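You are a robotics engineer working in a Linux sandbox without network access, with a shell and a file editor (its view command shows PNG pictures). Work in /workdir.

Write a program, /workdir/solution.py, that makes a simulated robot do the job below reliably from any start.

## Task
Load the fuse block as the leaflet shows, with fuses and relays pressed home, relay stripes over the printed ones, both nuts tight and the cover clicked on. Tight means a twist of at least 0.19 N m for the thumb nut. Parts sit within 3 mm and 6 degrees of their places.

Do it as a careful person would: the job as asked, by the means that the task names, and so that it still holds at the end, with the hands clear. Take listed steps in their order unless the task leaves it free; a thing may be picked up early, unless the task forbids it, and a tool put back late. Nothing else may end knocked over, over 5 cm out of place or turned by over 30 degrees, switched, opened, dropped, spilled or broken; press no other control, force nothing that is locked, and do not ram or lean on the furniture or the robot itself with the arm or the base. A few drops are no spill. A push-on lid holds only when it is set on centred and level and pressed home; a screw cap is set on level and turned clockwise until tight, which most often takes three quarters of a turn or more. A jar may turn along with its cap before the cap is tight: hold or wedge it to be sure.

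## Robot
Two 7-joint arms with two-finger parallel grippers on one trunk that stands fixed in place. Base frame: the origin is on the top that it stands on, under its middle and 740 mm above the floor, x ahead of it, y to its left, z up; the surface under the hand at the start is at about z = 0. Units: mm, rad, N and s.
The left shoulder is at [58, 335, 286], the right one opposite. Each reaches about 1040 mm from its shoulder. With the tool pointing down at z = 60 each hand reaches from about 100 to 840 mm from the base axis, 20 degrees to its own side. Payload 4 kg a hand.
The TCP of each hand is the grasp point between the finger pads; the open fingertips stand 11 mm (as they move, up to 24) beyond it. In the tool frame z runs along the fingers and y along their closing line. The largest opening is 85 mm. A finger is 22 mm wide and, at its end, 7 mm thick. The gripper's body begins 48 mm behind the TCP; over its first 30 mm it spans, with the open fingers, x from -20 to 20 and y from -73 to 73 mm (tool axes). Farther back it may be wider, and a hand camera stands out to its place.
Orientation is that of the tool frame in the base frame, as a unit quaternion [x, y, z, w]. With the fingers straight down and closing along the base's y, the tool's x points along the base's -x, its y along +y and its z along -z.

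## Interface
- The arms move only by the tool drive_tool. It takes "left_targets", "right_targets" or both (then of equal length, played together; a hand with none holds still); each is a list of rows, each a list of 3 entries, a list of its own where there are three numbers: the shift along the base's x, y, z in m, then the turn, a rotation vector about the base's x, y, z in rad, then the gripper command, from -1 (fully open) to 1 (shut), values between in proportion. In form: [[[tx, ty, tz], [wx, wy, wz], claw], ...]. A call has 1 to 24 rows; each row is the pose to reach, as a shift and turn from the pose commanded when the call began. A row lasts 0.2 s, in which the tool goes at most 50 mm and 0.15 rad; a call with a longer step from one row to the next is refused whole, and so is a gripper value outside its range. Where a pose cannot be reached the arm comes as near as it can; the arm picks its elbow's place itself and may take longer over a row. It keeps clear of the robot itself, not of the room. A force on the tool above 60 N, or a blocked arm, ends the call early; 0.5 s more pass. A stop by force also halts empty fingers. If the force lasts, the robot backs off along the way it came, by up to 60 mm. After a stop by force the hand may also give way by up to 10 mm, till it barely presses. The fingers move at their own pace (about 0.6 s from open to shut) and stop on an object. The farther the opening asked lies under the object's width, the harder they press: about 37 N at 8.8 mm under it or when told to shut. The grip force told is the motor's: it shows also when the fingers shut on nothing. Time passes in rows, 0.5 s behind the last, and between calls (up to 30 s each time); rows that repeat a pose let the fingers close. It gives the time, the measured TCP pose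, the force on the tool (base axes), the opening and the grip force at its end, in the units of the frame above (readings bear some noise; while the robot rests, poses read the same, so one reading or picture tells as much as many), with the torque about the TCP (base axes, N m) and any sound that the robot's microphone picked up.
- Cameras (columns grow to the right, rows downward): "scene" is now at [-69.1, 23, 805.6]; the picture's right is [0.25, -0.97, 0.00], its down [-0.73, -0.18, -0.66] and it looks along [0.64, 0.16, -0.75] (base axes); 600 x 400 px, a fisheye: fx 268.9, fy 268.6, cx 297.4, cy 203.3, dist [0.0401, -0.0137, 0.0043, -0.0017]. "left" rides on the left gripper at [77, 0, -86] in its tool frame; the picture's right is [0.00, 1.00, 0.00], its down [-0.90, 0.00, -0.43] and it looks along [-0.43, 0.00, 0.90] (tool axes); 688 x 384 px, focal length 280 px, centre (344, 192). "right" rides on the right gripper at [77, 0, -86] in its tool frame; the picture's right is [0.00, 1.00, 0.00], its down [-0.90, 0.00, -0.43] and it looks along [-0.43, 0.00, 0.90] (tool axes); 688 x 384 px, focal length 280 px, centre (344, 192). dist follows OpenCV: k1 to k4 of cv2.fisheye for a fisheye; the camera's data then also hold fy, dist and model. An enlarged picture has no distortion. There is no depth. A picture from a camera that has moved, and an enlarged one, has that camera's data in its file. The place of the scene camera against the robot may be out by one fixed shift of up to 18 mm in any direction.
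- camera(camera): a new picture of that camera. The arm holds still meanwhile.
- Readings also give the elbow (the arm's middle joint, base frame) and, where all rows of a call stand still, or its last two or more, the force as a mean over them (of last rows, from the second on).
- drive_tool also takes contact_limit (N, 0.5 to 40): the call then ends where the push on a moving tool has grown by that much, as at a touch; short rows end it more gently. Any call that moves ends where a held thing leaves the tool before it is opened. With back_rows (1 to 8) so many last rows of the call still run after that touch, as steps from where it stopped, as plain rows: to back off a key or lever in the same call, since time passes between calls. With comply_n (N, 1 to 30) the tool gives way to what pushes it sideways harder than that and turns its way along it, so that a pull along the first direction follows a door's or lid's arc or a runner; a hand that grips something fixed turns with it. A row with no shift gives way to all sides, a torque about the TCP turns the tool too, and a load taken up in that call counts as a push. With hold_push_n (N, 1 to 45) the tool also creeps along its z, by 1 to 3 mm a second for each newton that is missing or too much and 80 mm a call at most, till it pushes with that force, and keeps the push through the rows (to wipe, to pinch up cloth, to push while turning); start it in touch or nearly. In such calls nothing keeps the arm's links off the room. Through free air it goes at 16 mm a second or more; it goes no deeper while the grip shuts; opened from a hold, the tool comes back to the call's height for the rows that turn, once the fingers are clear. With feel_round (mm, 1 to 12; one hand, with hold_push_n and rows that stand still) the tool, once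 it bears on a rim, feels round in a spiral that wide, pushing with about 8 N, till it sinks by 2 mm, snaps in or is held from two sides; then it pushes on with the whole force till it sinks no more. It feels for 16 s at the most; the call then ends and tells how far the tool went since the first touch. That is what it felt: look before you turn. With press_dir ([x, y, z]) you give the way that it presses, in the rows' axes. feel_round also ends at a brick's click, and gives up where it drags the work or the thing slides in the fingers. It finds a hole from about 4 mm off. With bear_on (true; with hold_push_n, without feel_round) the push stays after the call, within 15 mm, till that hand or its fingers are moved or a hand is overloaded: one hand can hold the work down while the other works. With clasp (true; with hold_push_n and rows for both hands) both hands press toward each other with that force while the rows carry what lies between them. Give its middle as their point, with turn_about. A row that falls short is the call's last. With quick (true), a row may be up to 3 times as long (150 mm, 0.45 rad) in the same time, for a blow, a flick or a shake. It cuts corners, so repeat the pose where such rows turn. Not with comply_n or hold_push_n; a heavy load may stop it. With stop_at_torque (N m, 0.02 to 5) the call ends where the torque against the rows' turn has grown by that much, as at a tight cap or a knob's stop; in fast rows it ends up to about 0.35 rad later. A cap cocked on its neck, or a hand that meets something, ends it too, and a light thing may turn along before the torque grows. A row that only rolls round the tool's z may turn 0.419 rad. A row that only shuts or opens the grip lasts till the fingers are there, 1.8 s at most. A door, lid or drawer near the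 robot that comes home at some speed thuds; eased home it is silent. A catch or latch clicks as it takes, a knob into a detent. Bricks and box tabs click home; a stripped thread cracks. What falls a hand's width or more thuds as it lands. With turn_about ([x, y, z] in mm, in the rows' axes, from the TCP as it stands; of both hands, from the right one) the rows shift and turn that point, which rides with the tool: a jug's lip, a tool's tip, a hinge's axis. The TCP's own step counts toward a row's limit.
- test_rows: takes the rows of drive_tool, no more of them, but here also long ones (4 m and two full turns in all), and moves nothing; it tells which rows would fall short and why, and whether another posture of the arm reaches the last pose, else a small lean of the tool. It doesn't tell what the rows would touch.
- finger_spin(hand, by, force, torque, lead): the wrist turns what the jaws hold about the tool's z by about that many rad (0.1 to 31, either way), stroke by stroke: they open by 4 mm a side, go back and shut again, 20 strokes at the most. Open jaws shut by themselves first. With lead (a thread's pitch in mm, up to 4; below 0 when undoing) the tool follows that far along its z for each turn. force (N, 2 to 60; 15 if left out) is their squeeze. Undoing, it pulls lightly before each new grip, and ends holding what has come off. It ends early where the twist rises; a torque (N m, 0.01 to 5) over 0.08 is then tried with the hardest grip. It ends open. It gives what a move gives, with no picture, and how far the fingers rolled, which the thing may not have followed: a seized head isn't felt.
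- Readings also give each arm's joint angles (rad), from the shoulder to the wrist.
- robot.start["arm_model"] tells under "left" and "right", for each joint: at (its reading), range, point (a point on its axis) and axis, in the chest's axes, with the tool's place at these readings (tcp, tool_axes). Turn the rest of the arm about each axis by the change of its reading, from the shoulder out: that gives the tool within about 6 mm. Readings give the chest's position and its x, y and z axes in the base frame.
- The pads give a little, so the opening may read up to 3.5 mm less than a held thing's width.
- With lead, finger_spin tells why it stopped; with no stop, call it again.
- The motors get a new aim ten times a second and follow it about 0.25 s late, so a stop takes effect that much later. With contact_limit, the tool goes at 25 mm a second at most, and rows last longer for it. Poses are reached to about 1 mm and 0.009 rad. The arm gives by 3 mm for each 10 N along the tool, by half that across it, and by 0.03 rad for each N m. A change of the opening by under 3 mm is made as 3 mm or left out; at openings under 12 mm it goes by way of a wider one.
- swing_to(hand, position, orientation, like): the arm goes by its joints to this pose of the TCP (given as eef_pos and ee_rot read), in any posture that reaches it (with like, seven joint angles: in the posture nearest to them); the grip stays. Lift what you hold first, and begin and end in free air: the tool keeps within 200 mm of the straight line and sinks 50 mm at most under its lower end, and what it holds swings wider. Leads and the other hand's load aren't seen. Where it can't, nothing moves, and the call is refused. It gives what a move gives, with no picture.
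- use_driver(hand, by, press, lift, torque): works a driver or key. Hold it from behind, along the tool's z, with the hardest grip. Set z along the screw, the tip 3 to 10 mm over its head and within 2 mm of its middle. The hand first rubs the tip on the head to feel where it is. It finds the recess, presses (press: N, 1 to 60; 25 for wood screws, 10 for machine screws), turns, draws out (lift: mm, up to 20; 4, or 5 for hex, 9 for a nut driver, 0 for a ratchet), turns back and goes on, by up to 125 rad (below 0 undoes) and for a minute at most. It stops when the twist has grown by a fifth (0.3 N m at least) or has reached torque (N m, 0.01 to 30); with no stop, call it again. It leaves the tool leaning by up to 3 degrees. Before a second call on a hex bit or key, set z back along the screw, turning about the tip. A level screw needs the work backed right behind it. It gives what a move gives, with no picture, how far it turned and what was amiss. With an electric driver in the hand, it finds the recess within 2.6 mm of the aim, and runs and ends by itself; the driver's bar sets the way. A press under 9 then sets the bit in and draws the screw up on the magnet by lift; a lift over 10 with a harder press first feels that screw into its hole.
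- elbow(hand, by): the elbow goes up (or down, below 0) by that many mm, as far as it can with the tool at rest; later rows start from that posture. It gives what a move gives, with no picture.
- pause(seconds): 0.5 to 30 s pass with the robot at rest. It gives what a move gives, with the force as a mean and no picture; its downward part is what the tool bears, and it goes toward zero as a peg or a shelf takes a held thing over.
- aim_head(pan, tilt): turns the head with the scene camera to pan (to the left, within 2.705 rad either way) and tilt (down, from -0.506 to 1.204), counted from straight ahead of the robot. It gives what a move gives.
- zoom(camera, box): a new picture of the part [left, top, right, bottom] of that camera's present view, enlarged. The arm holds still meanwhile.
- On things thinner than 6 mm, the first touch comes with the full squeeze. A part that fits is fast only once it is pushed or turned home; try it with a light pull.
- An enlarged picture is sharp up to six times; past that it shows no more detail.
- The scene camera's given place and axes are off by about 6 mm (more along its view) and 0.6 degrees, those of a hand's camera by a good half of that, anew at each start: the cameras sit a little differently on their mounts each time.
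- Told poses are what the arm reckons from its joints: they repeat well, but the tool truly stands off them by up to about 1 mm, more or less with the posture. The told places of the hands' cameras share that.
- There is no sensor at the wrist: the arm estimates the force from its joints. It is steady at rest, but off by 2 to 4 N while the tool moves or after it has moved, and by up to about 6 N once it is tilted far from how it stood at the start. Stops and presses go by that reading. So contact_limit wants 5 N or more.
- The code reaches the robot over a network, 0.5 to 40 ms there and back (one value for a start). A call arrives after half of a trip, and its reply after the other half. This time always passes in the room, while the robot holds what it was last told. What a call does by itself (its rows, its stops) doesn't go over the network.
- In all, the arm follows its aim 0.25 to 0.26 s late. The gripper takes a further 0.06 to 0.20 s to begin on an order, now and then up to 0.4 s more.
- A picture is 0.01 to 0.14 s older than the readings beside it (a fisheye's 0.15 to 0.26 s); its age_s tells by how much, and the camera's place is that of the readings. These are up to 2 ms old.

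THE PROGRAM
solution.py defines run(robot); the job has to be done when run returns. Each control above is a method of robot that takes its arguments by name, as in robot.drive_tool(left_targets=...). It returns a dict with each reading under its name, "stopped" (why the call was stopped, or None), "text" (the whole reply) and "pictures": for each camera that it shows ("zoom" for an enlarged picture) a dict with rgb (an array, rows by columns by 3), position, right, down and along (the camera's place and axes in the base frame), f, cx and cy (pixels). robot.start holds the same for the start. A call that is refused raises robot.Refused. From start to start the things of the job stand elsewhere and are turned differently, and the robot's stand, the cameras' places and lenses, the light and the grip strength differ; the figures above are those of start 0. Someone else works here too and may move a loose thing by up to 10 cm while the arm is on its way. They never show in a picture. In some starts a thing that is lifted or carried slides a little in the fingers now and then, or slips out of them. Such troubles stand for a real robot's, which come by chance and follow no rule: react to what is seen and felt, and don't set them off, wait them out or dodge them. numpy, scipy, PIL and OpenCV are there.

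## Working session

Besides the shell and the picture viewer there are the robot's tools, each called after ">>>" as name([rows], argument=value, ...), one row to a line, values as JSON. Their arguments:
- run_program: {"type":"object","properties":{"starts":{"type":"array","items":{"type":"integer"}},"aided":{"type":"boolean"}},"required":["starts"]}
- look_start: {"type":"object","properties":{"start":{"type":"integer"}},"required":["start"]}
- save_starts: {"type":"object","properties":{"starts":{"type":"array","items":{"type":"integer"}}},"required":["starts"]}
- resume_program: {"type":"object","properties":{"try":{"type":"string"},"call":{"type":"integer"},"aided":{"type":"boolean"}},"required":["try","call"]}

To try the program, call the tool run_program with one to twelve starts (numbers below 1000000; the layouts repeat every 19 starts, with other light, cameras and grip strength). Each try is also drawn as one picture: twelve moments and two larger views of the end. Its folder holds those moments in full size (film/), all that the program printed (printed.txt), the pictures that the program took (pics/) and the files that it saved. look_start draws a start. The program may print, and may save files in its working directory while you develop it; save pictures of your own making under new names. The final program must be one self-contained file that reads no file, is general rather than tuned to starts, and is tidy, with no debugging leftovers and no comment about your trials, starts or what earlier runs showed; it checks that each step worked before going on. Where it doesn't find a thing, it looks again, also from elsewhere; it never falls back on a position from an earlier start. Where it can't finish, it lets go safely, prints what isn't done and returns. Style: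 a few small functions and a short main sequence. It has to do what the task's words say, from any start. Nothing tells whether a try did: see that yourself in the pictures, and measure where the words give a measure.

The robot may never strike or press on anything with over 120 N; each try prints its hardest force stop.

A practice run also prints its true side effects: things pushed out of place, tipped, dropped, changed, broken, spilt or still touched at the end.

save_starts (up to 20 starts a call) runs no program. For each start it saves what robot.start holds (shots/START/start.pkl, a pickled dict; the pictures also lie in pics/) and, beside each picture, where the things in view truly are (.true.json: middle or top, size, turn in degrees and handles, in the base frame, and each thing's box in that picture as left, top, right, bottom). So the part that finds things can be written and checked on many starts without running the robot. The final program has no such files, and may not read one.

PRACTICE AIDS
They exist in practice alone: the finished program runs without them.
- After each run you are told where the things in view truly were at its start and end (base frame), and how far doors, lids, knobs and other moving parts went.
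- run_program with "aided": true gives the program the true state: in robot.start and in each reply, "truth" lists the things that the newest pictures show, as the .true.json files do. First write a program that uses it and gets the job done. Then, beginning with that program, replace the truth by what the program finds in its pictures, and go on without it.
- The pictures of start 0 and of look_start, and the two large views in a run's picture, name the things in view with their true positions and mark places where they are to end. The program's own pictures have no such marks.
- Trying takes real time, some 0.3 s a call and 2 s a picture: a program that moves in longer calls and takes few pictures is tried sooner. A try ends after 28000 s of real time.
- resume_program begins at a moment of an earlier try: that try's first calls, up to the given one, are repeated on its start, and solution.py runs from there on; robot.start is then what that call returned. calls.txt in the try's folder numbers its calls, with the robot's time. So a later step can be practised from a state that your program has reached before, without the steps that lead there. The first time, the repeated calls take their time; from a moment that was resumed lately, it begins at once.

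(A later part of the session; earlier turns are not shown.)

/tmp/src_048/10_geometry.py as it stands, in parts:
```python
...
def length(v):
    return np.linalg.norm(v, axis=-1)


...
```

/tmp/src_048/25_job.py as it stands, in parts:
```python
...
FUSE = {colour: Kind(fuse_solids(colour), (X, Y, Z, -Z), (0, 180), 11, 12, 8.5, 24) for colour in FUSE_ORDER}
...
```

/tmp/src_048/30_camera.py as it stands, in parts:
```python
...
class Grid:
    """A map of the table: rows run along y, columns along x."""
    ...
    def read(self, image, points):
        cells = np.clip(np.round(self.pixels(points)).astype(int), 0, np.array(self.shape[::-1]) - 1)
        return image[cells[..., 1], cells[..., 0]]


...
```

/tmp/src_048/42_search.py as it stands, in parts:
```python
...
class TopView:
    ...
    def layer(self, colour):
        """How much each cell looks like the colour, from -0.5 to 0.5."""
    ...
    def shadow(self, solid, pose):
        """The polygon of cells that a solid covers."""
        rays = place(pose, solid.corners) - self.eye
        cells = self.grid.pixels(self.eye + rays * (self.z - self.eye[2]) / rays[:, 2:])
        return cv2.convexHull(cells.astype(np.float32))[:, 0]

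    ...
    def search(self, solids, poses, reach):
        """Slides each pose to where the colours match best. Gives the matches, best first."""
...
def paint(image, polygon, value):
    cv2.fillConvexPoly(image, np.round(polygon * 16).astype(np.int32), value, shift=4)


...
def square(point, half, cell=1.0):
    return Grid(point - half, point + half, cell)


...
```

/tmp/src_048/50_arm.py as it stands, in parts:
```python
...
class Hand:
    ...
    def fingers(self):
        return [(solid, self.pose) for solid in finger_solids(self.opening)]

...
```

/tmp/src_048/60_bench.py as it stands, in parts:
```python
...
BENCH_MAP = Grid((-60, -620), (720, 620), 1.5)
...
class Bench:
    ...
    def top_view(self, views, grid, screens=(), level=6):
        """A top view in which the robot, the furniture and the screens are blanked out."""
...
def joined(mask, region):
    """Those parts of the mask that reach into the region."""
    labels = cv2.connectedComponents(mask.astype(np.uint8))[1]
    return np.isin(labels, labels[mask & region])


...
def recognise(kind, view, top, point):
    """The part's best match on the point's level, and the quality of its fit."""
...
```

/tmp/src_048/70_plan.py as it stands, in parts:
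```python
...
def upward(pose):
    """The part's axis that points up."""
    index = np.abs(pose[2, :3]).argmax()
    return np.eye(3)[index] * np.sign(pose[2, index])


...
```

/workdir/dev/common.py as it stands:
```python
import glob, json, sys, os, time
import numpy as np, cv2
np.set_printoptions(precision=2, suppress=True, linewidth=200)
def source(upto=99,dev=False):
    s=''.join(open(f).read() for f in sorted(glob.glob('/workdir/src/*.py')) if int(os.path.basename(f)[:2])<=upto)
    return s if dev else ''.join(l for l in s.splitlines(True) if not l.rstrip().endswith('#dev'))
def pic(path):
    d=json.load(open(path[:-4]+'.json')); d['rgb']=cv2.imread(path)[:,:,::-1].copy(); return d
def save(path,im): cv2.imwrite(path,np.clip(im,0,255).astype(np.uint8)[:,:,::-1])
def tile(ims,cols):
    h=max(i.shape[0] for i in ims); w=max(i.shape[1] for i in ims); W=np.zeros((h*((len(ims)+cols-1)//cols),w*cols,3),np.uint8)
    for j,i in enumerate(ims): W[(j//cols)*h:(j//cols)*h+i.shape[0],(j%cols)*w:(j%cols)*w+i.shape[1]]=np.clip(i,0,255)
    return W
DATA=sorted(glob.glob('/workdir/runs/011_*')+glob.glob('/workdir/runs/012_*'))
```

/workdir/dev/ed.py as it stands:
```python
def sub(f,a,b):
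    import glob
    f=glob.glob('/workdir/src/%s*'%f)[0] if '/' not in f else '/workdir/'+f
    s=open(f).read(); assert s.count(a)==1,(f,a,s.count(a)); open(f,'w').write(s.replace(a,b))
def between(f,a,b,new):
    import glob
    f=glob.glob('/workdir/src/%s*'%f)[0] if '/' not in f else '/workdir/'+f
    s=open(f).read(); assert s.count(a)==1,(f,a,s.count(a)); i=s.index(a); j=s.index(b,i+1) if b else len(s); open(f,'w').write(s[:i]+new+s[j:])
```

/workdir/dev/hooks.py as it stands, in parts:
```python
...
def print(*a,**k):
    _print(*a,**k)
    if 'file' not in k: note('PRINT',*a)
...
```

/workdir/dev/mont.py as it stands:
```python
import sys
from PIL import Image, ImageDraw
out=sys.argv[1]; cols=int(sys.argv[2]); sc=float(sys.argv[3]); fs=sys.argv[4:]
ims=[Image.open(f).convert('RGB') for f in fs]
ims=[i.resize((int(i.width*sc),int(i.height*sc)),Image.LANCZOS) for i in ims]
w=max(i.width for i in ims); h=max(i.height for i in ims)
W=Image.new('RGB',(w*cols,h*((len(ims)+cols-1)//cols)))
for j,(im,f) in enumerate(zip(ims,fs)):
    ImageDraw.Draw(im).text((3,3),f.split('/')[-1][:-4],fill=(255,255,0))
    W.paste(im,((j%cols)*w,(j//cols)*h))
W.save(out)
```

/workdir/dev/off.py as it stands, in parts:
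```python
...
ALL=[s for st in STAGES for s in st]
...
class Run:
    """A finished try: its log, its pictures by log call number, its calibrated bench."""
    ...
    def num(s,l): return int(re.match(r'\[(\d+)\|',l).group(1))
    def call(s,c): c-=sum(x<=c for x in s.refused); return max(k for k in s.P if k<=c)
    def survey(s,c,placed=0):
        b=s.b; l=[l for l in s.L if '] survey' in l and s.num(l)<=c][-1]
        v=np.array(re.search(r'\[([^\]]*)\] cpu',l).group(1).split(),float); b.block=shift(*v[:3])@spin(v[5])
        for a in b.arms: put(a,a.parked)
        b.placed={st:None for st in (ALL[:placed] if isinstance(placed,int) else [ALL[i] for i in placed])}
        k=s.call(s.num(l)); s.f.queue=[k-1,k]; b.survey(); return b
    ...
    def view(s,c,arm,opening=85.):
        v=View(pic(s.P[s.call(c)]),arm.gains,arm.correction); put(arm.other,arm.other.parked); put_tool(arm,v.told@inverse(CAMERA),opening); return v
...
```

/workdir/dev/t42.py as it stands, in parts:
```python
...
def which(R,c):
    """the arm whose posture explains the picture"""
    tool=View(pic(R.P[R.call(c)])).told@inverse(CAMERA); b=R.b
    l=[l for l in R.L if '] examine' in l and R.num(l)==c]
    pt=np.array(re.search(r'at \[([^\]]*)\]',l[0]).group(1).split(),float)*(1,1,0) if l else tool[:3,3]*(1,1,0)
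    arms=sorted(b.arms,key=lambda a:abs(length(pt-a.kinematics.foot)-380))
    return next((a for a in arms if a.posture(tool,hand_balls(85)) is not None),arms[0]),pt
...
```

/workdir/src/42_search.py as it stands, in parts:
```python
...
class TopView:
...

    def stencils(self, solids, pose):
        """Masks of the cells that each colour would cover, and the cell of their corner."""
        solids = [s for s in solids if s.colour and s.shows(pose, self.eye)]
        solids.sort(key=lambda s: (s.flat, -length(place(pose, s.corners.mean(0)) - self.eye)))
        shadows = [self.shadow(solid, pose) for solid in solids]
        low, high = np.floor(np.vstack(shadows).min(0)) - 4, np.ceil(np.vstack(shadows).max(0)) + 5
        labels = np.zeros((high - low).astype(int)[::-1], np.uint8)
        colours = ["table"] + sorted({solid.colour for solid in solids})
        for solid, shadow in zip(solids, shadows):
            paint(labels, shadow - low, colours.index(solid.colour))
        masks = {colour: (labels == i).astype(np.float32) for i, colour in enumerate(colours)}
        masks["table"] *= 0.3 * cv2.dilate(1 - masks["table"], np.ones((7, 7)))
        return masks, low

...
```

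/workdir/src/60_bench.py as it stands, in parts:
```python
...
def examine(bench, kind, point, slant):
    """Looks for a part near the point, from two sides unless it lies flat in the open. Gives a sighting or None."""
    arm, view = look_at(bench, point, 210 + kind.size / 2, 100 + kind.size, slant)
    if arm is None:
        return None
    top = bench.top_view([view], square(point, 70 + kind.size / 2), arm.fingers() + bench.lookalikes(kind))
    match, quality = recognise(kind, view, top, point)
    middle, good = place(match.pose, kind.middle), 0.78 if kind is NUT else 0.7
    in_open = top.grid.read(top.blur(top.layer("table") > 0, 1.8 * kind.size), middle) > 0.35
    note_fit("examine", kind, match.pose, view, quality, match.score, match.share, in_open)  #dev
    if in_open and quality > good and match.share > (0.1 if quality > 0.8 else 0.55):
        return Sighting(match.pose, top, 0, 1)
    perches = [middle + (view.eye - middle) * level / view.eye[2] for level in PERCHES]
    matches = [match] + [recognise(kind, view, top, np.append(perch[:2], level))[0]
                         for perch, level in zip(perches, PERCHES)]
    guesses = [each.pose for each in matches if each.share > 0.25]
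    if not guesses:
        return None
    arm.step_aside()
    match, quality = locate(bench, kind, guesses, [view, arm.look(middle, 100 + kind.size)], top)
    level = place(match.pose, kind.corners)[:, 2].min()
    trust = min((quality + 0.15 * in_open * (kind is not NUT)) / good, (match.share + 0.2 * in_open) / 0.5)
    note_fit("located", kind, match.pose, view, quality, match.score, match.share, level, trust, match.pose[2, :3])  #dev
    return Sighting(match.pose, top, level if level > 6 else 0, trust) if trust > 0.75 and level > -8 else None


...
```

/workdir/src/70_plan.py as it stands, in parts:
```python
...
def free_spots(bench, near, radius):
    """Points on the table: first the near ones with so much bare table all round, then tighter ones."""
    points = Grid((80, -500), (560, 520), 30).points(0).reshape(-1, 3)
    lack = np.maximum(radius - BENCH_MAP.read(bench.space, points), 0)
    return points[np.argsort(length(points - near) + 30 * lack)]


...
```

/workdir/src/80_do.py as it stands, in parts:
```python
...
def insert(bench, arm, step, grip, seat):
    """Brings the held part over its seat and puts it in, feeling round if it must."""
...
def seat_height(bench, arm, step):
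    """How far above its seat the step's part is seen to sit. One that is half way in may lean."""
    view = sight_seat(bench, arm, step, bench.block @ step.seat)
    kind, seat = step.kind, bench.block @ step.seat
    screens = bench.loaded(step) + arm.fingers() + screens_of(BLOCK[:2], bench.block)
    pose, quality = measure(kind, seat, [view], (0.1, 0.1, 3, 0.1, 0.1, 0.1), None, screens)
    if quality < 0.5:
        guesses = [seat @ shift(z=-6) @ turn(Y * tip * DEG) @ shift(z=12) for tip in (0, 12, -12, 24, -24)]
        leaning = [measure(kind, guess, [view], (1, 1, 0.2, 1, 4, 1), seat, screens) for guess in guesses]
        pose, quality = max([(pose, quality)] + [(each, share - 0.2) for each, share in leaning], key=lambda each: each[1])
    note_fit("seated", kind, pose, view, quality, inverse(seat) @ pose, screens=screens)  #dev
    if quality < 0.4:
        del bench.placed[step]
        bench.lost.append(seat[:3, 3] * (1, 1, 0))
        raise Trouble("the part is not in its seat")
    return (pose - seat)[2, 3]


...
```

```bash
cd /workdir && cat dev/off.py dev/t42.py dev/mk.sh; ls runs | tail -30; df -h . | tail -1
```

```text
import sys,pickle,re; sys.path.insert(0,'/workdir/dev')
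from common import *
import builtins
exec(source(dev=True))
def note(*a): print(*[round(x,2) if isinstance(x,float) else x for x in a])
def note_survey(*a): pass
def note_call(*a): pass
def note_plan(*a): pass
def note_block(*a): pass
def note_fit(tag,kind,pose,view,q,*more,screens=()): print(tag,'q',round(q,2),place(pose,kind.middle).round(1),upward(pose),*more)
def rundir(r): return sorted(glob.glob('/workdir/runs/%s*'%r))[0]
def callpics(r):
    """call number -> picture path"""
    d=rundir(r); calls=[l.split() for l in open(d+'/calls.txt')]; nums=[int(c[0]) for c in calls if c[-1] in('zoom','camera')]
    fs=sorted([f for f in glob.glob(d+'/pics/*.png') if not os.path.basename(f).startswith('000')],key=lambda f:int(os.path.basename(f).split('_')[0]))
    assert len(fs)==len(nums),(len(fs),len(nums)); return dict(zip(nums,fs))
class Fake:
    class Refused(Exception): pass
    def __init__(s,r):
        s.dir=rundir(r); s.layout=int(s.dir.split('start')[-1])%19
        s.start=pickle.load(open('/workdir/shots/%d/start.pkl'%s.layout,'rb')); s.pics=callpics(r); s.queue=[]
        s.start['pictures']={n:pic(s.dir+'/pics/000_%s.png'%n) for n in('scene','left','right')}
    def aim_head(s,**k): pass
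    def camera(s,**k): return {'pictures':{'scene':pic(s.pics[2])}}
    def zoom(s,**k):
        p=pic(s.pics[s.queue.pop(0)]); p['position']=np.array(p['position']); return {'pictures':{'zoom':p}}
def put(arm,joints,opening=85.):
    p=arm.kinematics.forward(joints)[0]; n=arm.name
    arm.readings.update({n+'_eef_pos':p[:3,3],n+'_ee_rot':Rotation.from_matrix(p[:3,:3]).as_quat(),n+'_joint angles':joints,n+'_opening':opening}); arm.aim=p
ALL=[s for st in STAGES for s in st]
def bench_at(r,call,seated=0):
    f=Fake(r); b=Bench(f); b.park=lambda:None
    for a in b.arms: put(a,a.parked)
    L=open(f.dir+'/log.txt').read()
    m=re.search(r'calibrated .*\] \[([^\]]*)\]\n',L); b.offset=np.array(m.group(1).split(),float)
    m=re.search(r'\[%d\|\d+\] survey d\d+ \[([^\]]*)\]'%call,L); v=np.array(m.group(1).split(),float); b.block=shift(*v[:3])@spin(v[5])
    b.seated=ALL[:seated] if isinstance(seated,int) else [ALL[i] for i in seated]
    b.find_furniture_later=b.seated
    k=max(k for k in f.pics if k<=call and k-1 in f.pics); f.queue=[k-1,k]; b.survey()
    b.placed={s:None for s in b.seated}; f.queue=[k-1,k]; b.survey()
    f.later=sorted(j for j in f.pics if j>k)
    return f,b
def sighting_at(f,b,kind,n,point):
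    """examine with the n-th picture after the survey"""
    p=pic(f.pics[f.later[n]]); arm=b.arms[0]
    best=min(b.arms,key=lambda a:abs(length(np.array(point)-a.kinematics.foot)-380))
    v=View(p,best.gains); tool=v.told@inverse(CAMERA); j=best.kinematics.solve(tool)
    if j is not None: put(best,j)
    g=globals(); old=g['look_at']; g['look_at']=lambda *a:(best,v)
    try: return examine(b,kind,np.array(point,float),5)
    finally: g['look_at']=old
def put_tool(arm,tool,opening):
    j=arm.kinematics.solve(tool); n=arm.name
    if j is not None: arm.readings[n+'_joint angles']=j
    arm.readings.update({n+'_eef_pos':tool[:3,3],n+'_ee_rot':Rotation.from_matrix(tool[:3,:3]).as_quat(),n+'_opening':opening}); arm.aim=tool
class Run:
    """A finished try: its log, its pictures by log call number, its calibrated bench."""
    def __init__(s,r):
        s.r=r; s.dir=rundir(r); s.L=open(s.dir+'/log.txt').read().splitlines(); s.P=callpics(r)
        s.refused=[s.num(l) for l in s.L if 'swing refused' in l]
        s.surveys=[s.num(l) for l in s.L if '] survey' in l]
        s.f=Fake(r); b=s.b=Bench(s.f); b.park=lambda:None
        b.offset=np.array(re.search(r'calibrated .*\] \[([^\]]*)\]\n','\n'.join(s.L)).group(1).split(),float)
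        s.survey(s.surveys[1]); c=s.dir+'/corr.pkl'
        if not os.path.exists(c):
            out={}
            for arm in b.arms:
                S=[]
                for l in s.L:
                    if 'calibration view '+arm.name in l:
                        v=s.view(s.num(l),arm); pose,q=b.search_block(BLOCK,[v],b.block,45,(-3,0,3),arm.fingers()); S+=[(v,pose)]*int(q>0.6)
                out[arm.name]=calibrate(S)[0]
            pickle.dump(out,open(c,'wb'))
        for arm in b.arms: arm.correction=pickle.load(open(c,'rb'))[arm.name]
    def num(s,l): return int(re.match(r'\[(\d+)\|',l).group(1))
    def call(s,c): c-=sum(x<=c for x in s.refused); return max(k for k in s.P if k<=c)
    def survey(s,c,placed=0):
        b=s.b; l=[l for l in s.L if '] survey' in l and s.num(l)<=c][-1]
        v=np.array(re.search(r'\[([^\]]*)\] cpu',l).group(1).split(),float); b.block=shift(*v[:3])@spin(v[5])
        for a in b.arms: put(a,a.parked)
        b.placed={st:None for st in (ALL[:placed] if isinstance(placed,int) else [ALL[i] for i in placed])}
        k=s.call(s.num(l)); s.f.queue=[k-1,k]; b.survey(); return b
    def arm(s,c):
        tool=View(pic(s.P[s.call(c)])).told@inverse(CAMERA); return None
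    def view(s,c,arm,opening=85.):
        v=View(pic(s.P[s.call(c)]),arm.gains,arm.correction); put(arm.other,arm.other.parked); put_tool(arm,v.told@inverse(CAMERA),opening); return v
def overlay(view,solids,pose,screens=(),text=''):
    im=np.clip(view.rgb,0,255).astype(np.uint8)
    try:
        for a in view.project(edge_points(solids,pose,view,screens,1.5)[0]): cv2.circle(im,tuple((a*16).astype(int).tolist()),14,(255,0,255),-1,cv2.LINE_AA,4)
    except ValueError: pass
    cv2.putText(im,text,(5,22),0,0.7,(255,255,0),2); return im
def sheet(ims,cols,scale=1.,out='/workdir/pics/m.png'):
    ims=[cv2.resize(np.ascontiguousarray(i),None,fx=scale,fy=scale,interpolation=cv2.INTER_AREA) for i in ims]
    h,w=max(i.shape[0] for i in ims),max(i.shape[1] for i in ims); W=np.zeros((h*((len(ims)+cols-1)//cols),w*cols,3),np.uint8)
    for k,i in enumerate(ims): W[k//cols*h:k//cols*h+i.shape[0],k%cols*w:k%cols*w+i.shape[1]]=i
    cv2.imwrite(out,W[...,::-1])
import sys,time; sys.path.insert(0,'/workdir/dev')
from off import *
import off
off.note=lambda *a:None
def which(R,c):
    """the arm whose posture explains the picture"""
    tool=View(pic(R.P[R.call(c)])).told@inverse(CAMERA); b=R.b
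    l=[l for l in R.L if '] examine' in l and R.num(l)==c]
    pt=np.array(re.search(r'at \[([^\]]*)\]',l[0]).group(1).split(),float)*(1,1,0) if l else tool[:3,3]*(1,1,0)
    arms=sorted(b.arms,key=lambda a:abs(length(pt-a.kinematics.foot)-380))
    return next((a for a in arms if a.posture(tool,hand_balls(85)) is not None),arms[0]),pt
def pair(R,c1,c2,kind,placed,ims):
    b=R.survey(c1,placed); a2,_=which(R,c2); v2=R.view(c2,a2); a1,pt=which(R,c1); v1=R.view(c1,a1)
    off.look_at=lambda *a:(a1,v1); a1.step_aside=lambda:None; a1.look=lambda *a:v2
    t=time.time(); s=examine(b,kind,pt,5); print('  ->',c1,c2,a1.name,a2.name,'baseline',length(v1.eye-v2.eye).round(),s and (round(s.level,1),round(s.trust,2)),round(time.time()-t,1),'s')
    if s: ims+=[overlay(v,kind.solids,s.pose) for v in (v1,v2)]
    return s
if __name__=='__main__':
    ims=[]
    R=Run('045_start59'); pair(R,793,852,RELAY,11,ims); pair(R,852,820,RELAY,11,ims)
    R=Run('045_start66')
    for c1,c2 in ((1105,1120),(1123,1138),(1157,1205)): pair(R,c1,c2,LINK,12,ims)
    for c1,c2 in ((3435,3473),(3442,3624),(3517,3591),(3597,3709)): pair(R,c1,c2,PULLER,list(range(12))+[13],ims)
    sheet(ims,4,0.56)
#!/bin/bash
# mk.sh final | mk.sh - | mk.sh extra1.py,extra2.py
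cd /workdir; python3 - "$@" <<'P'
import sys; sys.path.insert(0,'dev')
from common import source
a=sys.argv[1]
if a=='final': s=source()
else: s=source(dev=True)+open('dev/hooks.py').read()+''.join(open('dev/'+f).read() for f in a.split(',') if f!='-')
open('solution.py','w').write(s.rstrip()+'\n'); compile(s,'solution.py','exec'); print(len(s.splitlines()),'lines')
P
045_start56
045_start57
045_start59
045_start65
045_start66
045_start69
046_start54
046_start59
047_start48
047_start49
047_start52
047_start54
047_start55
047_start59
048_start58
048_start60
048_start61
048_start62
048_start63
048_start64
048_start67
048_start68
048_start70
048_start71
048_start72
048_start73
049_start58
049_start63
049_start67
049_start71
/dev/vda        252G   11G   71G  14% /
```

```bash
cd /workdir && grep -h "\] examine" runs/048_start6[07]/log.txt | head -8; grep -h "\] plan" runs/048_start60/log.txt | head -3; cat dev/hooks.py; grep -n "located\|examine" runs/049_start67/log.txt | grep -i "red" | head -30
```

```text
[47|95] examine d003 q 0.99 at [307.  141.8   4.6] up [1. 0. 0.] 445.32 0.79401046 True
[70|148] examine d006 q 0.99 at [140.8  41.3   4.6] up [1. 0. 0.] 449.3 0.7995301 True
[128|253] examine d014 q 0.98 at [310.1 359.3   4.6] up [1. 0. 0.] 434.45 0.80075437 True
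[148|295] examine d017 q 0.97 at [351.1 427.7   4.6] up [1. 0. 0.] 444.77 0.81535274 True
[208|394] examine d027 q 0.98 at [383.3 108.6   4.6] up [1. 0. 0.] 481.78 0.8765298 True
[264|487] examine d035 q 0.94 at [494.8 191.2   4.6] up [1. 0. 0.] 479.4 0.8491775 True
[316|578] examine d043 q 0.99 at [209.8 241.9   4.7] up [1. 0. 0.] 445.68 0.80137396 True
[343|631] examine d046 q 0.98 at [140.2 221.1   4.6] up [1. 0. 0.] 426.74 0.7684883 True

# ---- development hooks
import time as _time
np.set_printoptions(precision=2, suppress=True, linewidth=250)
_S={'n':0,'calls':0,'truth':None,'t':0,'k':0}
_LOG=open('log.txt','w')
def note(*a):
    print('[%d|%.0f]'%(_S['calls'],_S['t']),*[round(x,2) if isinstance(x,float) else x for x in a],file=_LOG,flush=True)
_print=print
def print(*a,**k):
    _print(*a,**k)
    if 'file' not in k: note('PRINT',*a)
def note_call(arm,control,reply):
    _S['t']=reply.get('time_s',_S['t'])
    if 'truth' in reply: _S['truth']=reply['truth']
    extra=[l for l in reply['text'].splitlines() if not l.split(':')[0].startswith(('left_','right_','chest','head','time_s','truth','left joints','right joints','stops so far'))]
    if control!='zoom' and (reply['stopped'] or any(extra)): note('  call',arm.name,control,' | '.join(extra).replace('the force on the tool changed by as much as was asked; the commanded pose now lies on the row\'s line, as far along as the tool got','CONTACT')[:260])
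def _save(tag,im):
    _S['n']+=1; name='d%03d_%s.jpg'%(_S['n'],tag.replace(' ','')); cv2.imwrite(name,np.clip(im,0,255).astype(np.uint8)[:,:,::-1]); return name[:4]
def _overlay(view,solids,pose,screens=()):
    im=np.clip(view.rgb,0,255).astype(np.uint8)
    try: p,n,o=edge_points(solids,pose,view,screens,1.5)
    except ValueError: return im
    for a in view.project(p): cv2.circle(im,tuple((a*16).astype(int).tolist()),14,(255,0,255),-1,cv2.LINE_AA,4)
    return im
def _short(x):
    return np.append(x[:3,3],np.degrees(rotation_between(np.eye(4),x))).round(1) if getattr(x,'shape',0)==(4,4) else x
def note_fit(tag,kind,pose,view,q,*more,screens=()):
    note(tag,_save(tag,_overlay(view,kind.solids,pose,screens)),'q',float(q),'at',place(pose,kind.middle).round(1),'up',upward(pose),*[_short(m) for m in more])
def note_block(bench,pose,view,q,screens,solids):
    note('block',_save('block',_overlay(view,solids,pose,screens)),'q',float(q),_short(inverse(bench.block)@pose))
def note_survey(bench,views):
    t=bench.top; im=t.rgb*(.35+.65*t.seen[...,None]); note('survey',_save('survey',np.rot90(im)[:,::-1]),_short(bench.block),'cpu',_time.process_time())
def note_plan(step,plan):
    note('PLAN',step.name,plan.arm.name,'w',plan.grip.width,'m',plan.margin,'z',(plan.pose@plan.grip.tool)[:3,2],'landing',None if plan.landing is None else (plan.landing[:3,3].round(),upward(plan.landing)))
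class _Count:
    def __init__(s,r): s._r=r
    def __getattr__(s,k):
        f=getattr(s._r,k)
        if k in('start','Refused'): return f
        def g(**a):
            _S['calls']+=1; return f(**a)
        return g
_run=run
def run(robot): _run(_Count(robot))
```

```bash
cd /workdir && cat > dev/t60.py <<'E'
import sys,time; sys.path.insert(0,'/workdir/dev')
from off import *
import off
from t42 import which
off.note=lambda *a:None
names={s.name:i for i,s in enumerate(ALL)}
def ratio(kind,top,pose):
    own=np.zeros(top.grid.shape,np.uint8); paint(own,top.shadow(kind.solids[0],pose),1)
    return joined(top.layer(kind.colour)>0,own>0).sum()/own.sum()
for r in sys.argv[1:]:
    R=Run(r); out=[]
    for i,l in enumerate(R.L):
        if '] PLAN' not in l: continue
        name=re.search(r'PLAN (.*?) (left|right)',l).group(1); k=ALL[names[name]].kind
        if names[name]>8: continue
        e=[x for x in R.L[:i] if '] examine' in x][-1]; c=R.num(e)
        b=R.b; b.placed={}
        a,pt=which(R,c); v=R.view(c,a)
        top=b.top_view([v],square(pt,85),a.fingers()); m,q=recognise(k,v,top,pt)
        out.append('%s:%.1f(q%.2f%s)'%(name.split()[0][:3],ratio(k,top,m.pose),q,'' if upward(m.pose)[0] else ' up'+str(upward(m.pose))))
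    print(r,*out,flush=True)
E
nproc; for r in 048_start58 048_start60 048_start61 048_start62 048_start63 048_start64 048_start67 048_start68 048_start70 048_start71 048_start72 048_start73 049_start67; do echo $r; done | xargs -P 4 -n 1 python3 dev/t60.py 2>&1 | cut -c1-700
```

```text
2
048_start62 yel:1.0(q0.99) red:0.9(q0.99) gre:1.0(q0.96) blu:1.0(q0.98) blu:1.0(q0.91) yel:1.0(q0.99) ora:1.0(q0.98) gre:1.0(q0.94) gre:1.0(q0.99) red:0.9(q0.99) blu:1.0(q0.96)
048_start61 yel:1.0(q0.97) red:0.9(q0.99) red:0.9(q0.97) gre:0.9(q0.95) blu:1.0(q0.94) yel:0.9(q0.98) yel:1.0(q0.99) yel:1.0(q0.99) ora:0.9(q0.98) ora:1.0(q0.99) gre:1.0(q0.96) red:0.9(q0.99) blu:1.0(q0.98)
048_start60 yel:1.0(q0.99) yel:1.0(q0.99) red:0.9(q0.98) red:0.9(q0.97) gre:1.0(q0.98) blu:1.0(q0.93) yel:1.0(q0.99) yel:1.0(q0.99) ora:0.9(q0.97) gre:0.9(q0.97) gre:0.9(q0.97) red:0.9(q0.99) blu:1.0(q0.86)
048_start58 yel:1.0(q0.95) red:0.9(q0.98) red:0.9(q0.91) red:0.9(q0.99) gre:0.9(q0.94) blu:1.0(q0.94) yel:0.9(q0.92) ora:0.9(q0.95) gre:0.9(q0.91) red:1.2(q0.40 up[0. 0. 1.]) red:1.2(q0.43 up[0. 0. 1.]) red:1.3(q0.52 up[0. 0. 1.]) red:0.8(q0.32) red:0.9(q0.92) blu:1.0(q0.98)
048_start63 yel:1.0(q0.98) yel:1.0(q0.99) red:0.9(q0.91) gre:0.8(q0.91) blu:1.0(q0.97) yel:1.0(q0.97) ora:0.9(q0.99) gre:1.0(q0.98) red:0.9(q0.95) blu:1.0(q0.97) blu:1.0(q0.98)
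048_start64 yel:1.0(q0.98) yel:1.0(q0.99) red:0.9(q0.99) gre:1.0(q0.98) blu:1.0(q0.98) yel:1.0(q0.98) yel:1.0(q0.99) ora:0.9(q0.99) gre:0.9(q0.96) red:0.9(q0.97) blu:1.0(q0.91)
048_start68 yel:1.0(q0.91) yel:1.0(q0.95) red:0.9(q0.97) gre:1.0(q0.97) blu:1.0(q0.92) yel:1.0(q0.97) ora:0.7(q0.98) gre:0.8(q0.94) red:0.9(q0.97) blu:1.0(q0.98) blu:1.0(q0.96)
048_start67 yel:1.0(q0.99) red:0.9(q0.91) red:0.9(q0.98) gre:0.8(q0.93) blu:1.0(q0.90) blu:0.9(q0.97) blu:0.9(q0.92) blu:0.9(q0.97) blu:1.7(q0.15 up[0. 0. 1.]) yel:1.0(q0.93) yel:1.8(q0.28 up[0. 0. 1.]) yel:1.8(q0.26 up[0. 0. 1.]) yel:1.0(q0.95) yel:1.0(q0.98) yel:1.3(q0.55 up[0. 0. 1.]) ora:0.9(q0.98) ora:1.3(q0.55 up[0. 0. 1.]) ora:1.3(q0.39 up[0. 0. 1.]) gre:1.0(q0.96) red:0.8(q0.94) red:0.9(q0.98) red:0.7(q0.98) red:0.9(q0.98) red:0.9(q0.98) red:0.7(q0.98) blu:1.0(q0.95) blu:0.8(q0.98)
048_start71 yel:1.0(q0.97) red:0.9(q0.96) gre:1.0(q0.97) blu:1.0(q0.92) blu:0.9(q0.98) yel:1.0(q0.98) ora:0.9(q0.99) gre:0.8(q0.88) red:0.9(q0.99) blu:1.0(q0.99) blu:1.0(q0.98)
048_start70 yel:1.0(q0.99) red:0.9(q0.98) gre:0.8(q0.96) blu:1.0(q0.91) blu:0.9(q0.93) yel:1.0(q0.94) yel:0.9(q0.95) yel:1.0(q0.97) ora:0.9(q0.96) ora:1.0(q0.99) ora:0.9(q0.97) gre:1.0(q0.97) red:0.9(q0.96) red:1.0(q0.98) blu:1.0(q0.97) blu:1.0(q0.96)
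048_start72 yel:1.0(q0.99) red:0.8(q0.95) red:0.9(q0.93) red:0.9(q0.98) gre:1.0(q0.91) blu:1.0(q0.97) yel:0.8(q0.99) ora:1.0(q0.99) gre:1.0(q0.98) red:0.5(q0.94) red:0.9(q0.98) blu:1.0(q0.90)
048_start73 yel:1.0(q0.94) red:0.7(q0.98) gre:1.0(q0.93) blu:1.0(q0.97) yel:1.0(q0.99) ora:1.0(q0.92) ora:0.9(q0.98) gre:0.9(q0.96) gre:0.9(q0.95) red:0.9(q0.97) blu:1.0(q0.88)
049_start67 yel:1.0(q0.99) red:0.9(q0.96) red:0.9(q0.99) red:0.9(q0.97) red:0.9(q0.98) gre:0.8(q0.95) gre:1.0(q0.95) blu:1.0(q0.94) blu:0.9(q0.96) yel:1.0(q0.93) ora:0.9(q0.97) gre:1.1(q0.56) gre:1.2(q0.30) red:2.2(q0.78 up[0. 0. 1.]) red:2.9(q0.75 up[0. 0. 1.]) red:2.3(q0.87 up[0. 0. 1.]) red:2.2(q0.86 up[0. 0. 1.]) red:3.2(q0.76 up[0. 0. 1.]) red:2.3(q0.80 up[0. 0. 1.]) blu:0.9(q0.90) blu:0.9(q0.97)
```

```bash
cd /workdir && PYTHONPATH=dev python3 - <<'E'
from ed import *
sub('80','share - 0.2)','share - 0.3)')
sub('42','''    def stencils(self''','''    def excess(self, solid, pose):
        """How many times larger than the solid the patch of its colour is, where it lies."""
        own = np.zeros(self.grid.shape, np.uint8)
        paint(own, self.shadow(solid, pose), 1)
        return joined(self.layer(solid.colour) > 0, own > 0).sum() / max(own.sum(), 1)

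    def stencils(self''')
sub('60','''    if in_open and quality > good and match.share > (0.1 if quality > 0.8 else 0.55):''','''    alone = 1.6 / max(top.excess(kind.solids[0], match.pose), 1) if kind.colour in FUSE else 1
    if in_open and alone >= 1 and quality > good and match.share > (0.1 if quality > 0.8 else 0.55):''')
sub('60','''(match.share + 0.2 * in_open) / 0.5)''','''(match.share + 0.2 * in_open) / 0.5, alone)''')
sub('70','''    """Points on the table: first the near ones with so much bare table all round, then tighter ones."""
    points = Grid((80, -500), (560, 520), 30).points(0).reshape(-1, 3)
    lack = np.maximum(radius - BENCH_MAP.read(bench.space, points), 0)
    return points[np.argsort(length(points - near) + 30 * lack)]''','''    """Points on the table: first the near ones with so much bare table all round, then tighter or outer ones."""
    points = Grid((80, -500), (560, 520), 30).points(0).reshape(-1, 3)
    lack, out = np.maximum([radius - BENCH_MAP.read(bench.space, points), np.abs(points[:, 1]) - 330], 0)
    return points[np.argsort(length(points - near) + 30 * lack + 3 * out)]''')
E
cat dev/log.py; grep -n "survey" runs/049_start58/log.txt | awk '{print $1,$4,$5,$6,$7,$8,$9,$10,$11}' | tr '\n' ';' | cut -c1-3500
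```

```text
#!/usr/bin/env python3
# log.py run from_call to_call [all]
import sys,glob,re
r=sorted(glob.glob('/workdir/runs/%s*'%sys.argv[1]))[0]; a,b=int(sys.argv[2]),int(sys.argv[3]); prev=None
L=open(r+'/log.txt').read().splitlines()
for i,l in enumerate(L):
    m=re.match(r'\[(\d+)\|',l)
    if not m or not a<=int(m.group(1))<=b: continue
    if len(sys.argv)<5:
        if ' sink ' in l and i+1<len(L) and (' sink ' in L[i+1] or 'heard' in L[i+1]): continue
        if any(k in l for k in ('survey','spots','calibration v')): continue
    print(re.sub(r'\|\d+\]',']',re.sub(r' +',' ',l))[:150])
1:[8|11] [320.2 -62.5 0. 0. 0. -88.6] cpu 3.2;13:[45|90] [323. -54.1 0. 0. 0. -88.6] cpu 6.12;30:[114|192] [323.2 -54.5 0. 0. 0. -88.4] cpu 8.87;48:[174|282] [322.7 -54.3 0. 0. 0. -88.3] cpu 11.7;56:[193|324] [322.8 -54.3 0. 0. 0. -88.3] cpu 13.37;65:[214|367] [322.7 -54.3 0. 0. 0. -88.3] cpu 15.05;82:[269|461] [321.9 -55.2 0. 0. 0. -88.2] cpu 17.73;98:[328|554] [321.6 -54.7 0. 0. 0. -88.3] cpu 20.52;116:[389|658] [319.9 -55.6 0. 0. 0. -88. ] cpu;137:[447|756] [319.3 -55.6 0. 0. 0. -88.2] cpu 26.84;149:[496|845] [319.4 -55.6 0. 0. 0. -88.3] cpu 29.11;158:[517|871] [319.5 -55.6 0. 0. 0. -88.3] cpu 30.81;166:[548|926] [319.5 -55.6 0. 0. 0. -88.3] cpu 32.9;182:[604|1012] [318.9 -55.4 0. 0. 0. -88.6] cpu 35.41;200:[684|1128] [318.4 -54.8 0. 0. 0. -89. ] cpu;223:[760|1246] [318.7 -55.2 0. 0. 0. -89.1] cpu 43.43;229:[781|1295] [318.8 -55.2 0. 0. 0. -89.1] cpu 47.2;238:[806|1336] [318.7 -55.2 0. 0. 0. -89.1] cpu 50.97;246:[826|1364] [318.7 -55.2 0. 0. 0. -89.1] cpu 53.51;265:[870|1429] [317.5 -55.8 0. 0. 0. -88.9] cpu 57.24;274:[893|1471] [317.5 -55.8 0. 0. 0. -88.9] cpu 61.61;309:[1001|1637] [317.3 -55.7 0. 0. 0. -88.8] cpu 93.68;319:[1026|1677] [317.1 -55.7 0. 0. 0. -88.8] cpu 95.93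;324:[1044|1707] [317.4 -55.8 0. 0. 0. -88.8] cpu 97.58;338:[1077|1757] [317.3 -55.7 0. 0. 0. -88.8] cpu 100.33;351:[1104|1795] [317.4 -55.7 0. 0. 0. -88.8] cpu 103.2;361:[1134|1841] [317.4 -55.8 0. 0. 0. -88.9] cpu 105.81;366:[1145|1857] [317.4 -55.8 0. 0. 0. -88.9] cpu 107.62;519:[1688|2620] [317.4 -55.8 0. 0. 0. -88.8] cpu 184.25;545:[1751|2702] [317.4 -55.8 0. 0. 0. -88.8] cpu 195.54;557:[1779|2743] [317.3 -55.7 0. 0. 0. -88.8] cpu 199.37;569:[1805|2794] [317.6 -55.6 0. 0. 0. -88.6] cpu 202.07;578:[1824|2839] [317.6 -55.6 0. 0. 0. -88.5] cpu 204.1;583:[1835|2855] [317.6 -55.6 0. 0. 0. -88.6] cpu 205.95;733:[2386|3697] [317.6 -55.6 0. 0. 0. -88.6] cpu 297.37;881:[2950|4599] [359.1 -60.9 0. 0. 0. -71.2] cpu 382.62;1037:[3567|5557] [358.3 -60.7 0. 0. 0. -71.1] cpu 473.11;1052:[3614|5647] [358. -60.7 0. 0. 0. -71. ] cpu;
```

```bash
cd /workdir && grep -n "PLAN\|PRINT\|seated" runs/049_start67/log.txt | sed -n '/main link/,$p' | cut -c1-200 | head -50
```

```text
376:[1262|2145] PLAN main link left w 18.0 m 6 z [ 0.  0. -1.] landing None
383:[1278|2171] seated d169 q 0.89 at [356.8  48.7  36.5] up [0. 0. 1.] [-0.   0.1 -0.4  0.  -0.   0. ]
389:[1288|2186] PLAN nut 1 right w 26.0 m 6 z [-0.  0. -1.] landing None
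394:[1302|2207] PRINT nut 1: DROPPED rim at 10.4
398:[1314|2225] seated d177 q 0.12 at [354.4  72.3  43.5] up [0. 0. 1.] [-0.   0.  -1.7  0.   0.  -0. ]
399:[1314|2225] PRINT nut 1: the part is not in its seat
412:[1347|2262] PLAN nut 1 right w 26.0 m 6 z [-0.  0. -1.] landing None
419:[1367|2305] seated d190 q 0.94 at [354.9  71.6  45.6] up [0. 0. 1.] [-0.   0.1 -0.1 -0.  -0.   0. ]
611:[2021|3264] PLAN nut 2 left w 26.0 m 6 z [ 0.  0. -1.] landing (array([200., 100.,  14.]), array([-0., -0., -1.]))
618:[2045|3307] PLAN nut 2 left w 26.0 m 6 z [-0.  0. -1.] landing None
629:[2112|3404] seated d366 q 0.89 at [362.2  22.6  45. ] up [0. 0. 1.] [-0.   0.  -0.1 -0.  -0.   0. ]
634:[2122|3419] PLAN fuse puller left w 18.0 m 6 z [ 0. -0. -1.] landing None
640:[2138|3453] seated d373 q 0.96 at [303.5  15.8  36.8] up [0. 0. 1.] [-0.   0.   0.8  0.   0.   0. ]
645:[2147|3467] PLAN cover left w 41.0 m 6 z [-0.  0. -1.] landing None
656:[2176|3518] PRINT cover: the part does not click home
660:[2193|3552] seated d381 q 0.24 at [299.3 125.4  38.2] up [0. 0. 1.] [-0.   0.   3.1 -0.   0.  -0. ]
661:[2193|3552] PRINT cover: the part is not in its seat
668:[2210|3574] PLAN cover left w 41.0 m 6 z [ 0.    0.01 -1.  ] landing None
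676:[2229|3600] seated d388 q 0.66 at [299.3 125.4  35.3] up [0. 0. 1.] [-0.   0.2  0.5 -0.1 -0.   0.1]
677:[2234|3608] PRINT Not done: red fuse 8
```

```bash
cd /workdir && sed -n 733,881p runs/049_start58/log.txt | cut -c1-170 | grep -v "examine\|spots\|located" | head -30; ls runs/049_start58 | head -20; ls runs/049_start67/film; sed -n 611,632p runs/049_start67/log.txt | cut -c1-200
```

```text
[2386|3697] survey d455 [317.6 -55.6   0.    0.    0.  -88.6] cpu 297.37
[2483|3866] swing off [ -79.15 -347.44  120.64] [ -79.  -347.7  120.8] [ 2.98  0.24  0.    2.46 -0.18  0.79  2.92] [ 2.63  0.27 -0.43  2.44 -0.05  0.77  2.74]
[2930|4557] PLAN fuse puller right w 0 m 0 z [-0.  0. -1.] landing (array([ 389., -136.,   31.]), array([1., 0., 0.]))
[2939|4577] pick d574 q 0.59 at [ 326.  -107.4   25. ] up [1. 0. 0.] 2 [ 1.   -0.02 -0.09]
[2941|4580]   call right drive_tool stopped in row 9 (right hand): CONTACT
[2942|4582] drag [ 328.1 -111.6   67.2] [-1.4 -0.3  9.9]
[2943|4586] dragged [ 386.5 -112.8   63.9] [-4.1 -3.4  6.8]
[2950|4599] find 0.77
[2950|4599] survey d575 [359.1 -60.9   0.    0.    0.  -71.2] cpu 382.62
calls.txt
d001_survey.jpg
d002_survey.jpg
d003_examine.jpg
d004_pick.jpg
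d005_inhand.jpg
d006_block.jpg
d007_inhand.jpg
d008_block.jpg
d009_seated.jpg
d010_survey.jpg
d011_examine.jpg
d012_pick.jpg
d013_inhand.jpg
d014_block.jpg
d015_inhand.jpg
d016_block.jpg
d017_seated.jpg
d018_survey.jpg
d019_examine.jpg
00_0s.png
01_77s.png
02_170s.png
03_347s.png
04_666s.png
05_918s.png
06_1257s.png
07_1718s.png
08_2356s.png
09_2759s.png
10_3231s.png
11_3608s.png
[2021|3264] PLAN nut 2 left w 26.0 m 6 z [ 0.  0. -1.] landing (array([200., 100.,  14.]), array([-0., -0., -1.]))
[2026|3269] pick d358 q 0.62 at [358.4  94.6  25.5] up [-0. -0. -1.] 2 [-0.01 -0.01 -1.  ]
[2033|3286]   call left drive_tool stopped in row 11 (left hand): CONTACT
[2041|3298] find 0.79
[2041|3298] survey d359 [330.  112.9   0.    0.    0.  -88.4] cpu 211.07
[2041|3298] spots 357@201,101 293@459,-318 243@360,-369 237@259,-366 138@432,-303 111@342,-356 110@342,-305 16@391,71
[2045|3307] examine d360 q 0.96 at [199.4  99.7   5. ] up [-0. -0. -1.] 267.11 0.6621516 True
[2045|3307] PLAN nut 2 left w 26.0 m 6 z [-0.  0. -1.] landing None
[2053|3321] pick d361 q 0.94 at [201.4 101.1   5.1] up [-0. -0. -1.] 1 [-0.  0. -1.]
[2059|3331] swing refused
[2073|3346] swing refused
[2091|3366] in hand d362 q 0.35 at [ 197.2 -214.2  218.8] up [0. 1. 0.] [-2.5  0.5  5.6 10.  -0.  -0.1]
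[2094|3370] take [0.14 0.35 0.06]
[2097|3374]   call left drive_tool left hand out of reach, approached as far as the arm can: row 2 (row 2: joint 4 at its end (1 is at the shoulder); short by 22.0 mm and 0.0 rad)
[2106|3397] block d363 q 0.71 [-0.1 -0.7  0.3  0.1  0.1  0.2]
[2106|3397] in hand d364 q 0.65 at [361.9  21.9  61.5] up [0. 0. 1.] [ 0.2  0.5 -5.2 -0.2 -0.8 -0. ]
[2109|3402] touch -1.91 [ 0.13 -0.42 -1.91] [ 0.5 -1.9  2.9]
[2112|3404] block d365 q 0.75 [-0.9  0.1  0.3  0.   0.2  0. ]
[2112|3404] seated d366 q 0.89 at [362.2  22.6  45. ] up [0. 0. 1.] [-0.   0.  -0.1 -0.  -0.   0. ]
[2118|3411] find 0.75
[2118|3411] survey d367 [330.  113.5   0.    0.    0.  -88.4] cpu 215.51
[2118|3411] spots 268@249,25 82@28,-384 63@-63,113 47@-66,-39
```

```bash
cd /workdir && ls runs/049_start67/ | grep -v "^d[0-9]"; python3 dev/mont.py pics/m.png 3 0.7 runs/049_start67/d190*.jpg runs/049_start67/d366*.jpg runs/049_start67/d373*.jpg runs/049_start67/d381*.jpg runs/049_start67/d388*.jpg runs/049_start58/d574*.jpg; sed -n 632,680p runs/049_start67/log.txt | cut -c1-180
```

```text
calls.txt
corr.pkl
film
film.png
log.txt
pics
printed.txt
solution.py
[2118|3411] spots 268@249,25 82@28,-384 63@-63,113 47@-66,-39
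[2122|3419] examine d368 q 0.79 at [251.4  24.8  29. ] up [0. 0. 1.] 189.78 0.88434464 True
[2122|3419] PLAN fuse puller left w 18.0 m 6 z [ 0. -0. -1.] landing None
[2125|3431] pick d369 q 0.91 at [250.1  24.9  29. ] up [0. 0. 1.] 1 [ 0. -0.  1.]
[2132|3444] block d370 q 0.6 [-1.2  0.3  0.2 -0.1  0.1  0.7]
[2132|3444] in hand d371 q 0.73 at [301.9  15.2  86.6] up [0. 0. 1.] [-1.1  0.1  0.   0.1  1.6 -0.2]
[2135|3451] touch -0.68 [-0.21  0.18 -0.68] [-1.5  0.3  5.1]
[2138|3453] block d372 q 0.66 [-0.3  0.  -0.3 -0.1 -0.1  0.1]
[2138|3453] seated d373 q 0.96 at [303.5  15.8  36.8] up [0. 0. 1.] [-0.   0.   0.8  0.   0.   0. ]
[2144|3461] find 0.76
[2144|3461] survey d374 [330.  113.5   0.    0.    0.  -88.4] cpu 218.48
[2144|3461] spots 2714@442,116 2218@442,136
[2147|3467] examine d375 q 0.83 at [436.  124.1  15. ] up [0. 0. 1.] 3777.97 0.7703536 True
[2147|3467] PLAN cover left w 41.0 m 6 z [-0.  0. -1.] landing None
[2150|3481] pick d376 q 0.9 at [435.9 123.3  14.7] up [0. 0. 1.] 1 [0. 0. 1.]
[2157|3498] block d377 q 0.69 [-1.2  0.5 -0.1 -0.2 -0.1  0.8]
[2157|3498] in hand d378 q 0.78 at [299.1 124.6  73.1] up [0. 0. 1.] [ 0.   0.2  0.1 -0.1  0.1 -0.1]
[2160|3504]   call left drive_tool stopped in row 11 (left hand): CONTACT
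[2164|3507] touch 5.37 [0.09 0.28 3.47] [-1.  -3.1  0.7]
[2170|3513]   step 1.5 [-0.3 -0.5 -0.9] [-1.1  2.5 33.4] [ -1.91  -0.88 -13.95] 0
[2171|3514]   step -1.5 [-0.3 -0.5 -1. ] [-2.  -4.2 30.3] [ -2.     1.87 -13.25] 0
[2172|3515]   step -3 [-0.2 -0.5 -1. ] [-3.  -7.7 31.8] [ -2.42   4.11 -14.1 ] 0
[2174|3517]   step 3 [-0.1 -0.7 -1.1] [ 1.   4.7 33.4] [ -2.94  -1.82 -14.25] 0
[2176|3518] pressed 0 [ 0.09 -0.32  2.67] [-1.  -2.3  0.9]
[2176|3518] PRINT cover: the part does not click home
[2189|3545] find 0.77
[2189|3545] survey d379 [329.9 113.5   0.    0.    0.  -88.4] cpu 222.25
[2193|3552] block d380 q 0.74 [-1.1  0.8  0.  -0.3 -0.1  0.7]
[2193|3552] seated d381 q 0.24 at [299.3 125.4  38.2] up [0. 0. 1.] [-0.   0.   3.1 -0.   0.  -0. ]
[2193|3552] PRINT cover: the part is not in its seat
[2200|3561] find 0.77
[2200|3561] survey d382 [329.9 113.5   0.    0.    0.  -88.4] cpu 223.95
[2204|3569] spots
[2207|3570] spots
[2207|3570] spots 3379@130,-143 3053@150,-143
[2210|3574] examine d383 q 0.79 at [ 138.8 -138.4   15. ] up [0. 0. 1.] 3455.46 0.70009494 True
[2210|3574] PLAN cover left w 41.0 m 6 z [ 0.    0.01 -1.  ] landing None
[2213|3578] pick d384 q 0.91 at [ 138.7 -138.5   14.8] up [0. 0. 1.] 1 [-0.   -0.01  1.  ]
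[2220|3589] block d385 q 0.67 [-1.   0.7 -0.2 -0.1  0.   0.7]
[2220|3589] in hand d386 q 0.79 at [298.5 126.1  73.1] up [0. 0. 1.] [-1.3  0.5 -0.1  0.1  0.1 -0. ]
[2223|3595]   call left drive_tool stopped in row 12 (left hand): CONTACT
[2225|3596]   call left drive_tool heard: snap
[2226|3597] touch 2.09 [ 0.21 -0.27  0.49] [ 2.  -1.7  2.1]
[2229|3600] block d387 q 0.7 [-0.   0.   0.2  0.4 -0.  -0.1]
[2229|3600] seated d388 q 0.66 at [299.3 125.4  35.3] up [0. 0. 1.] [-0.   0.2  0.5 -0.1 -0.   0.1]
[2234|3608] PRINT Not done: red fuse 8
```

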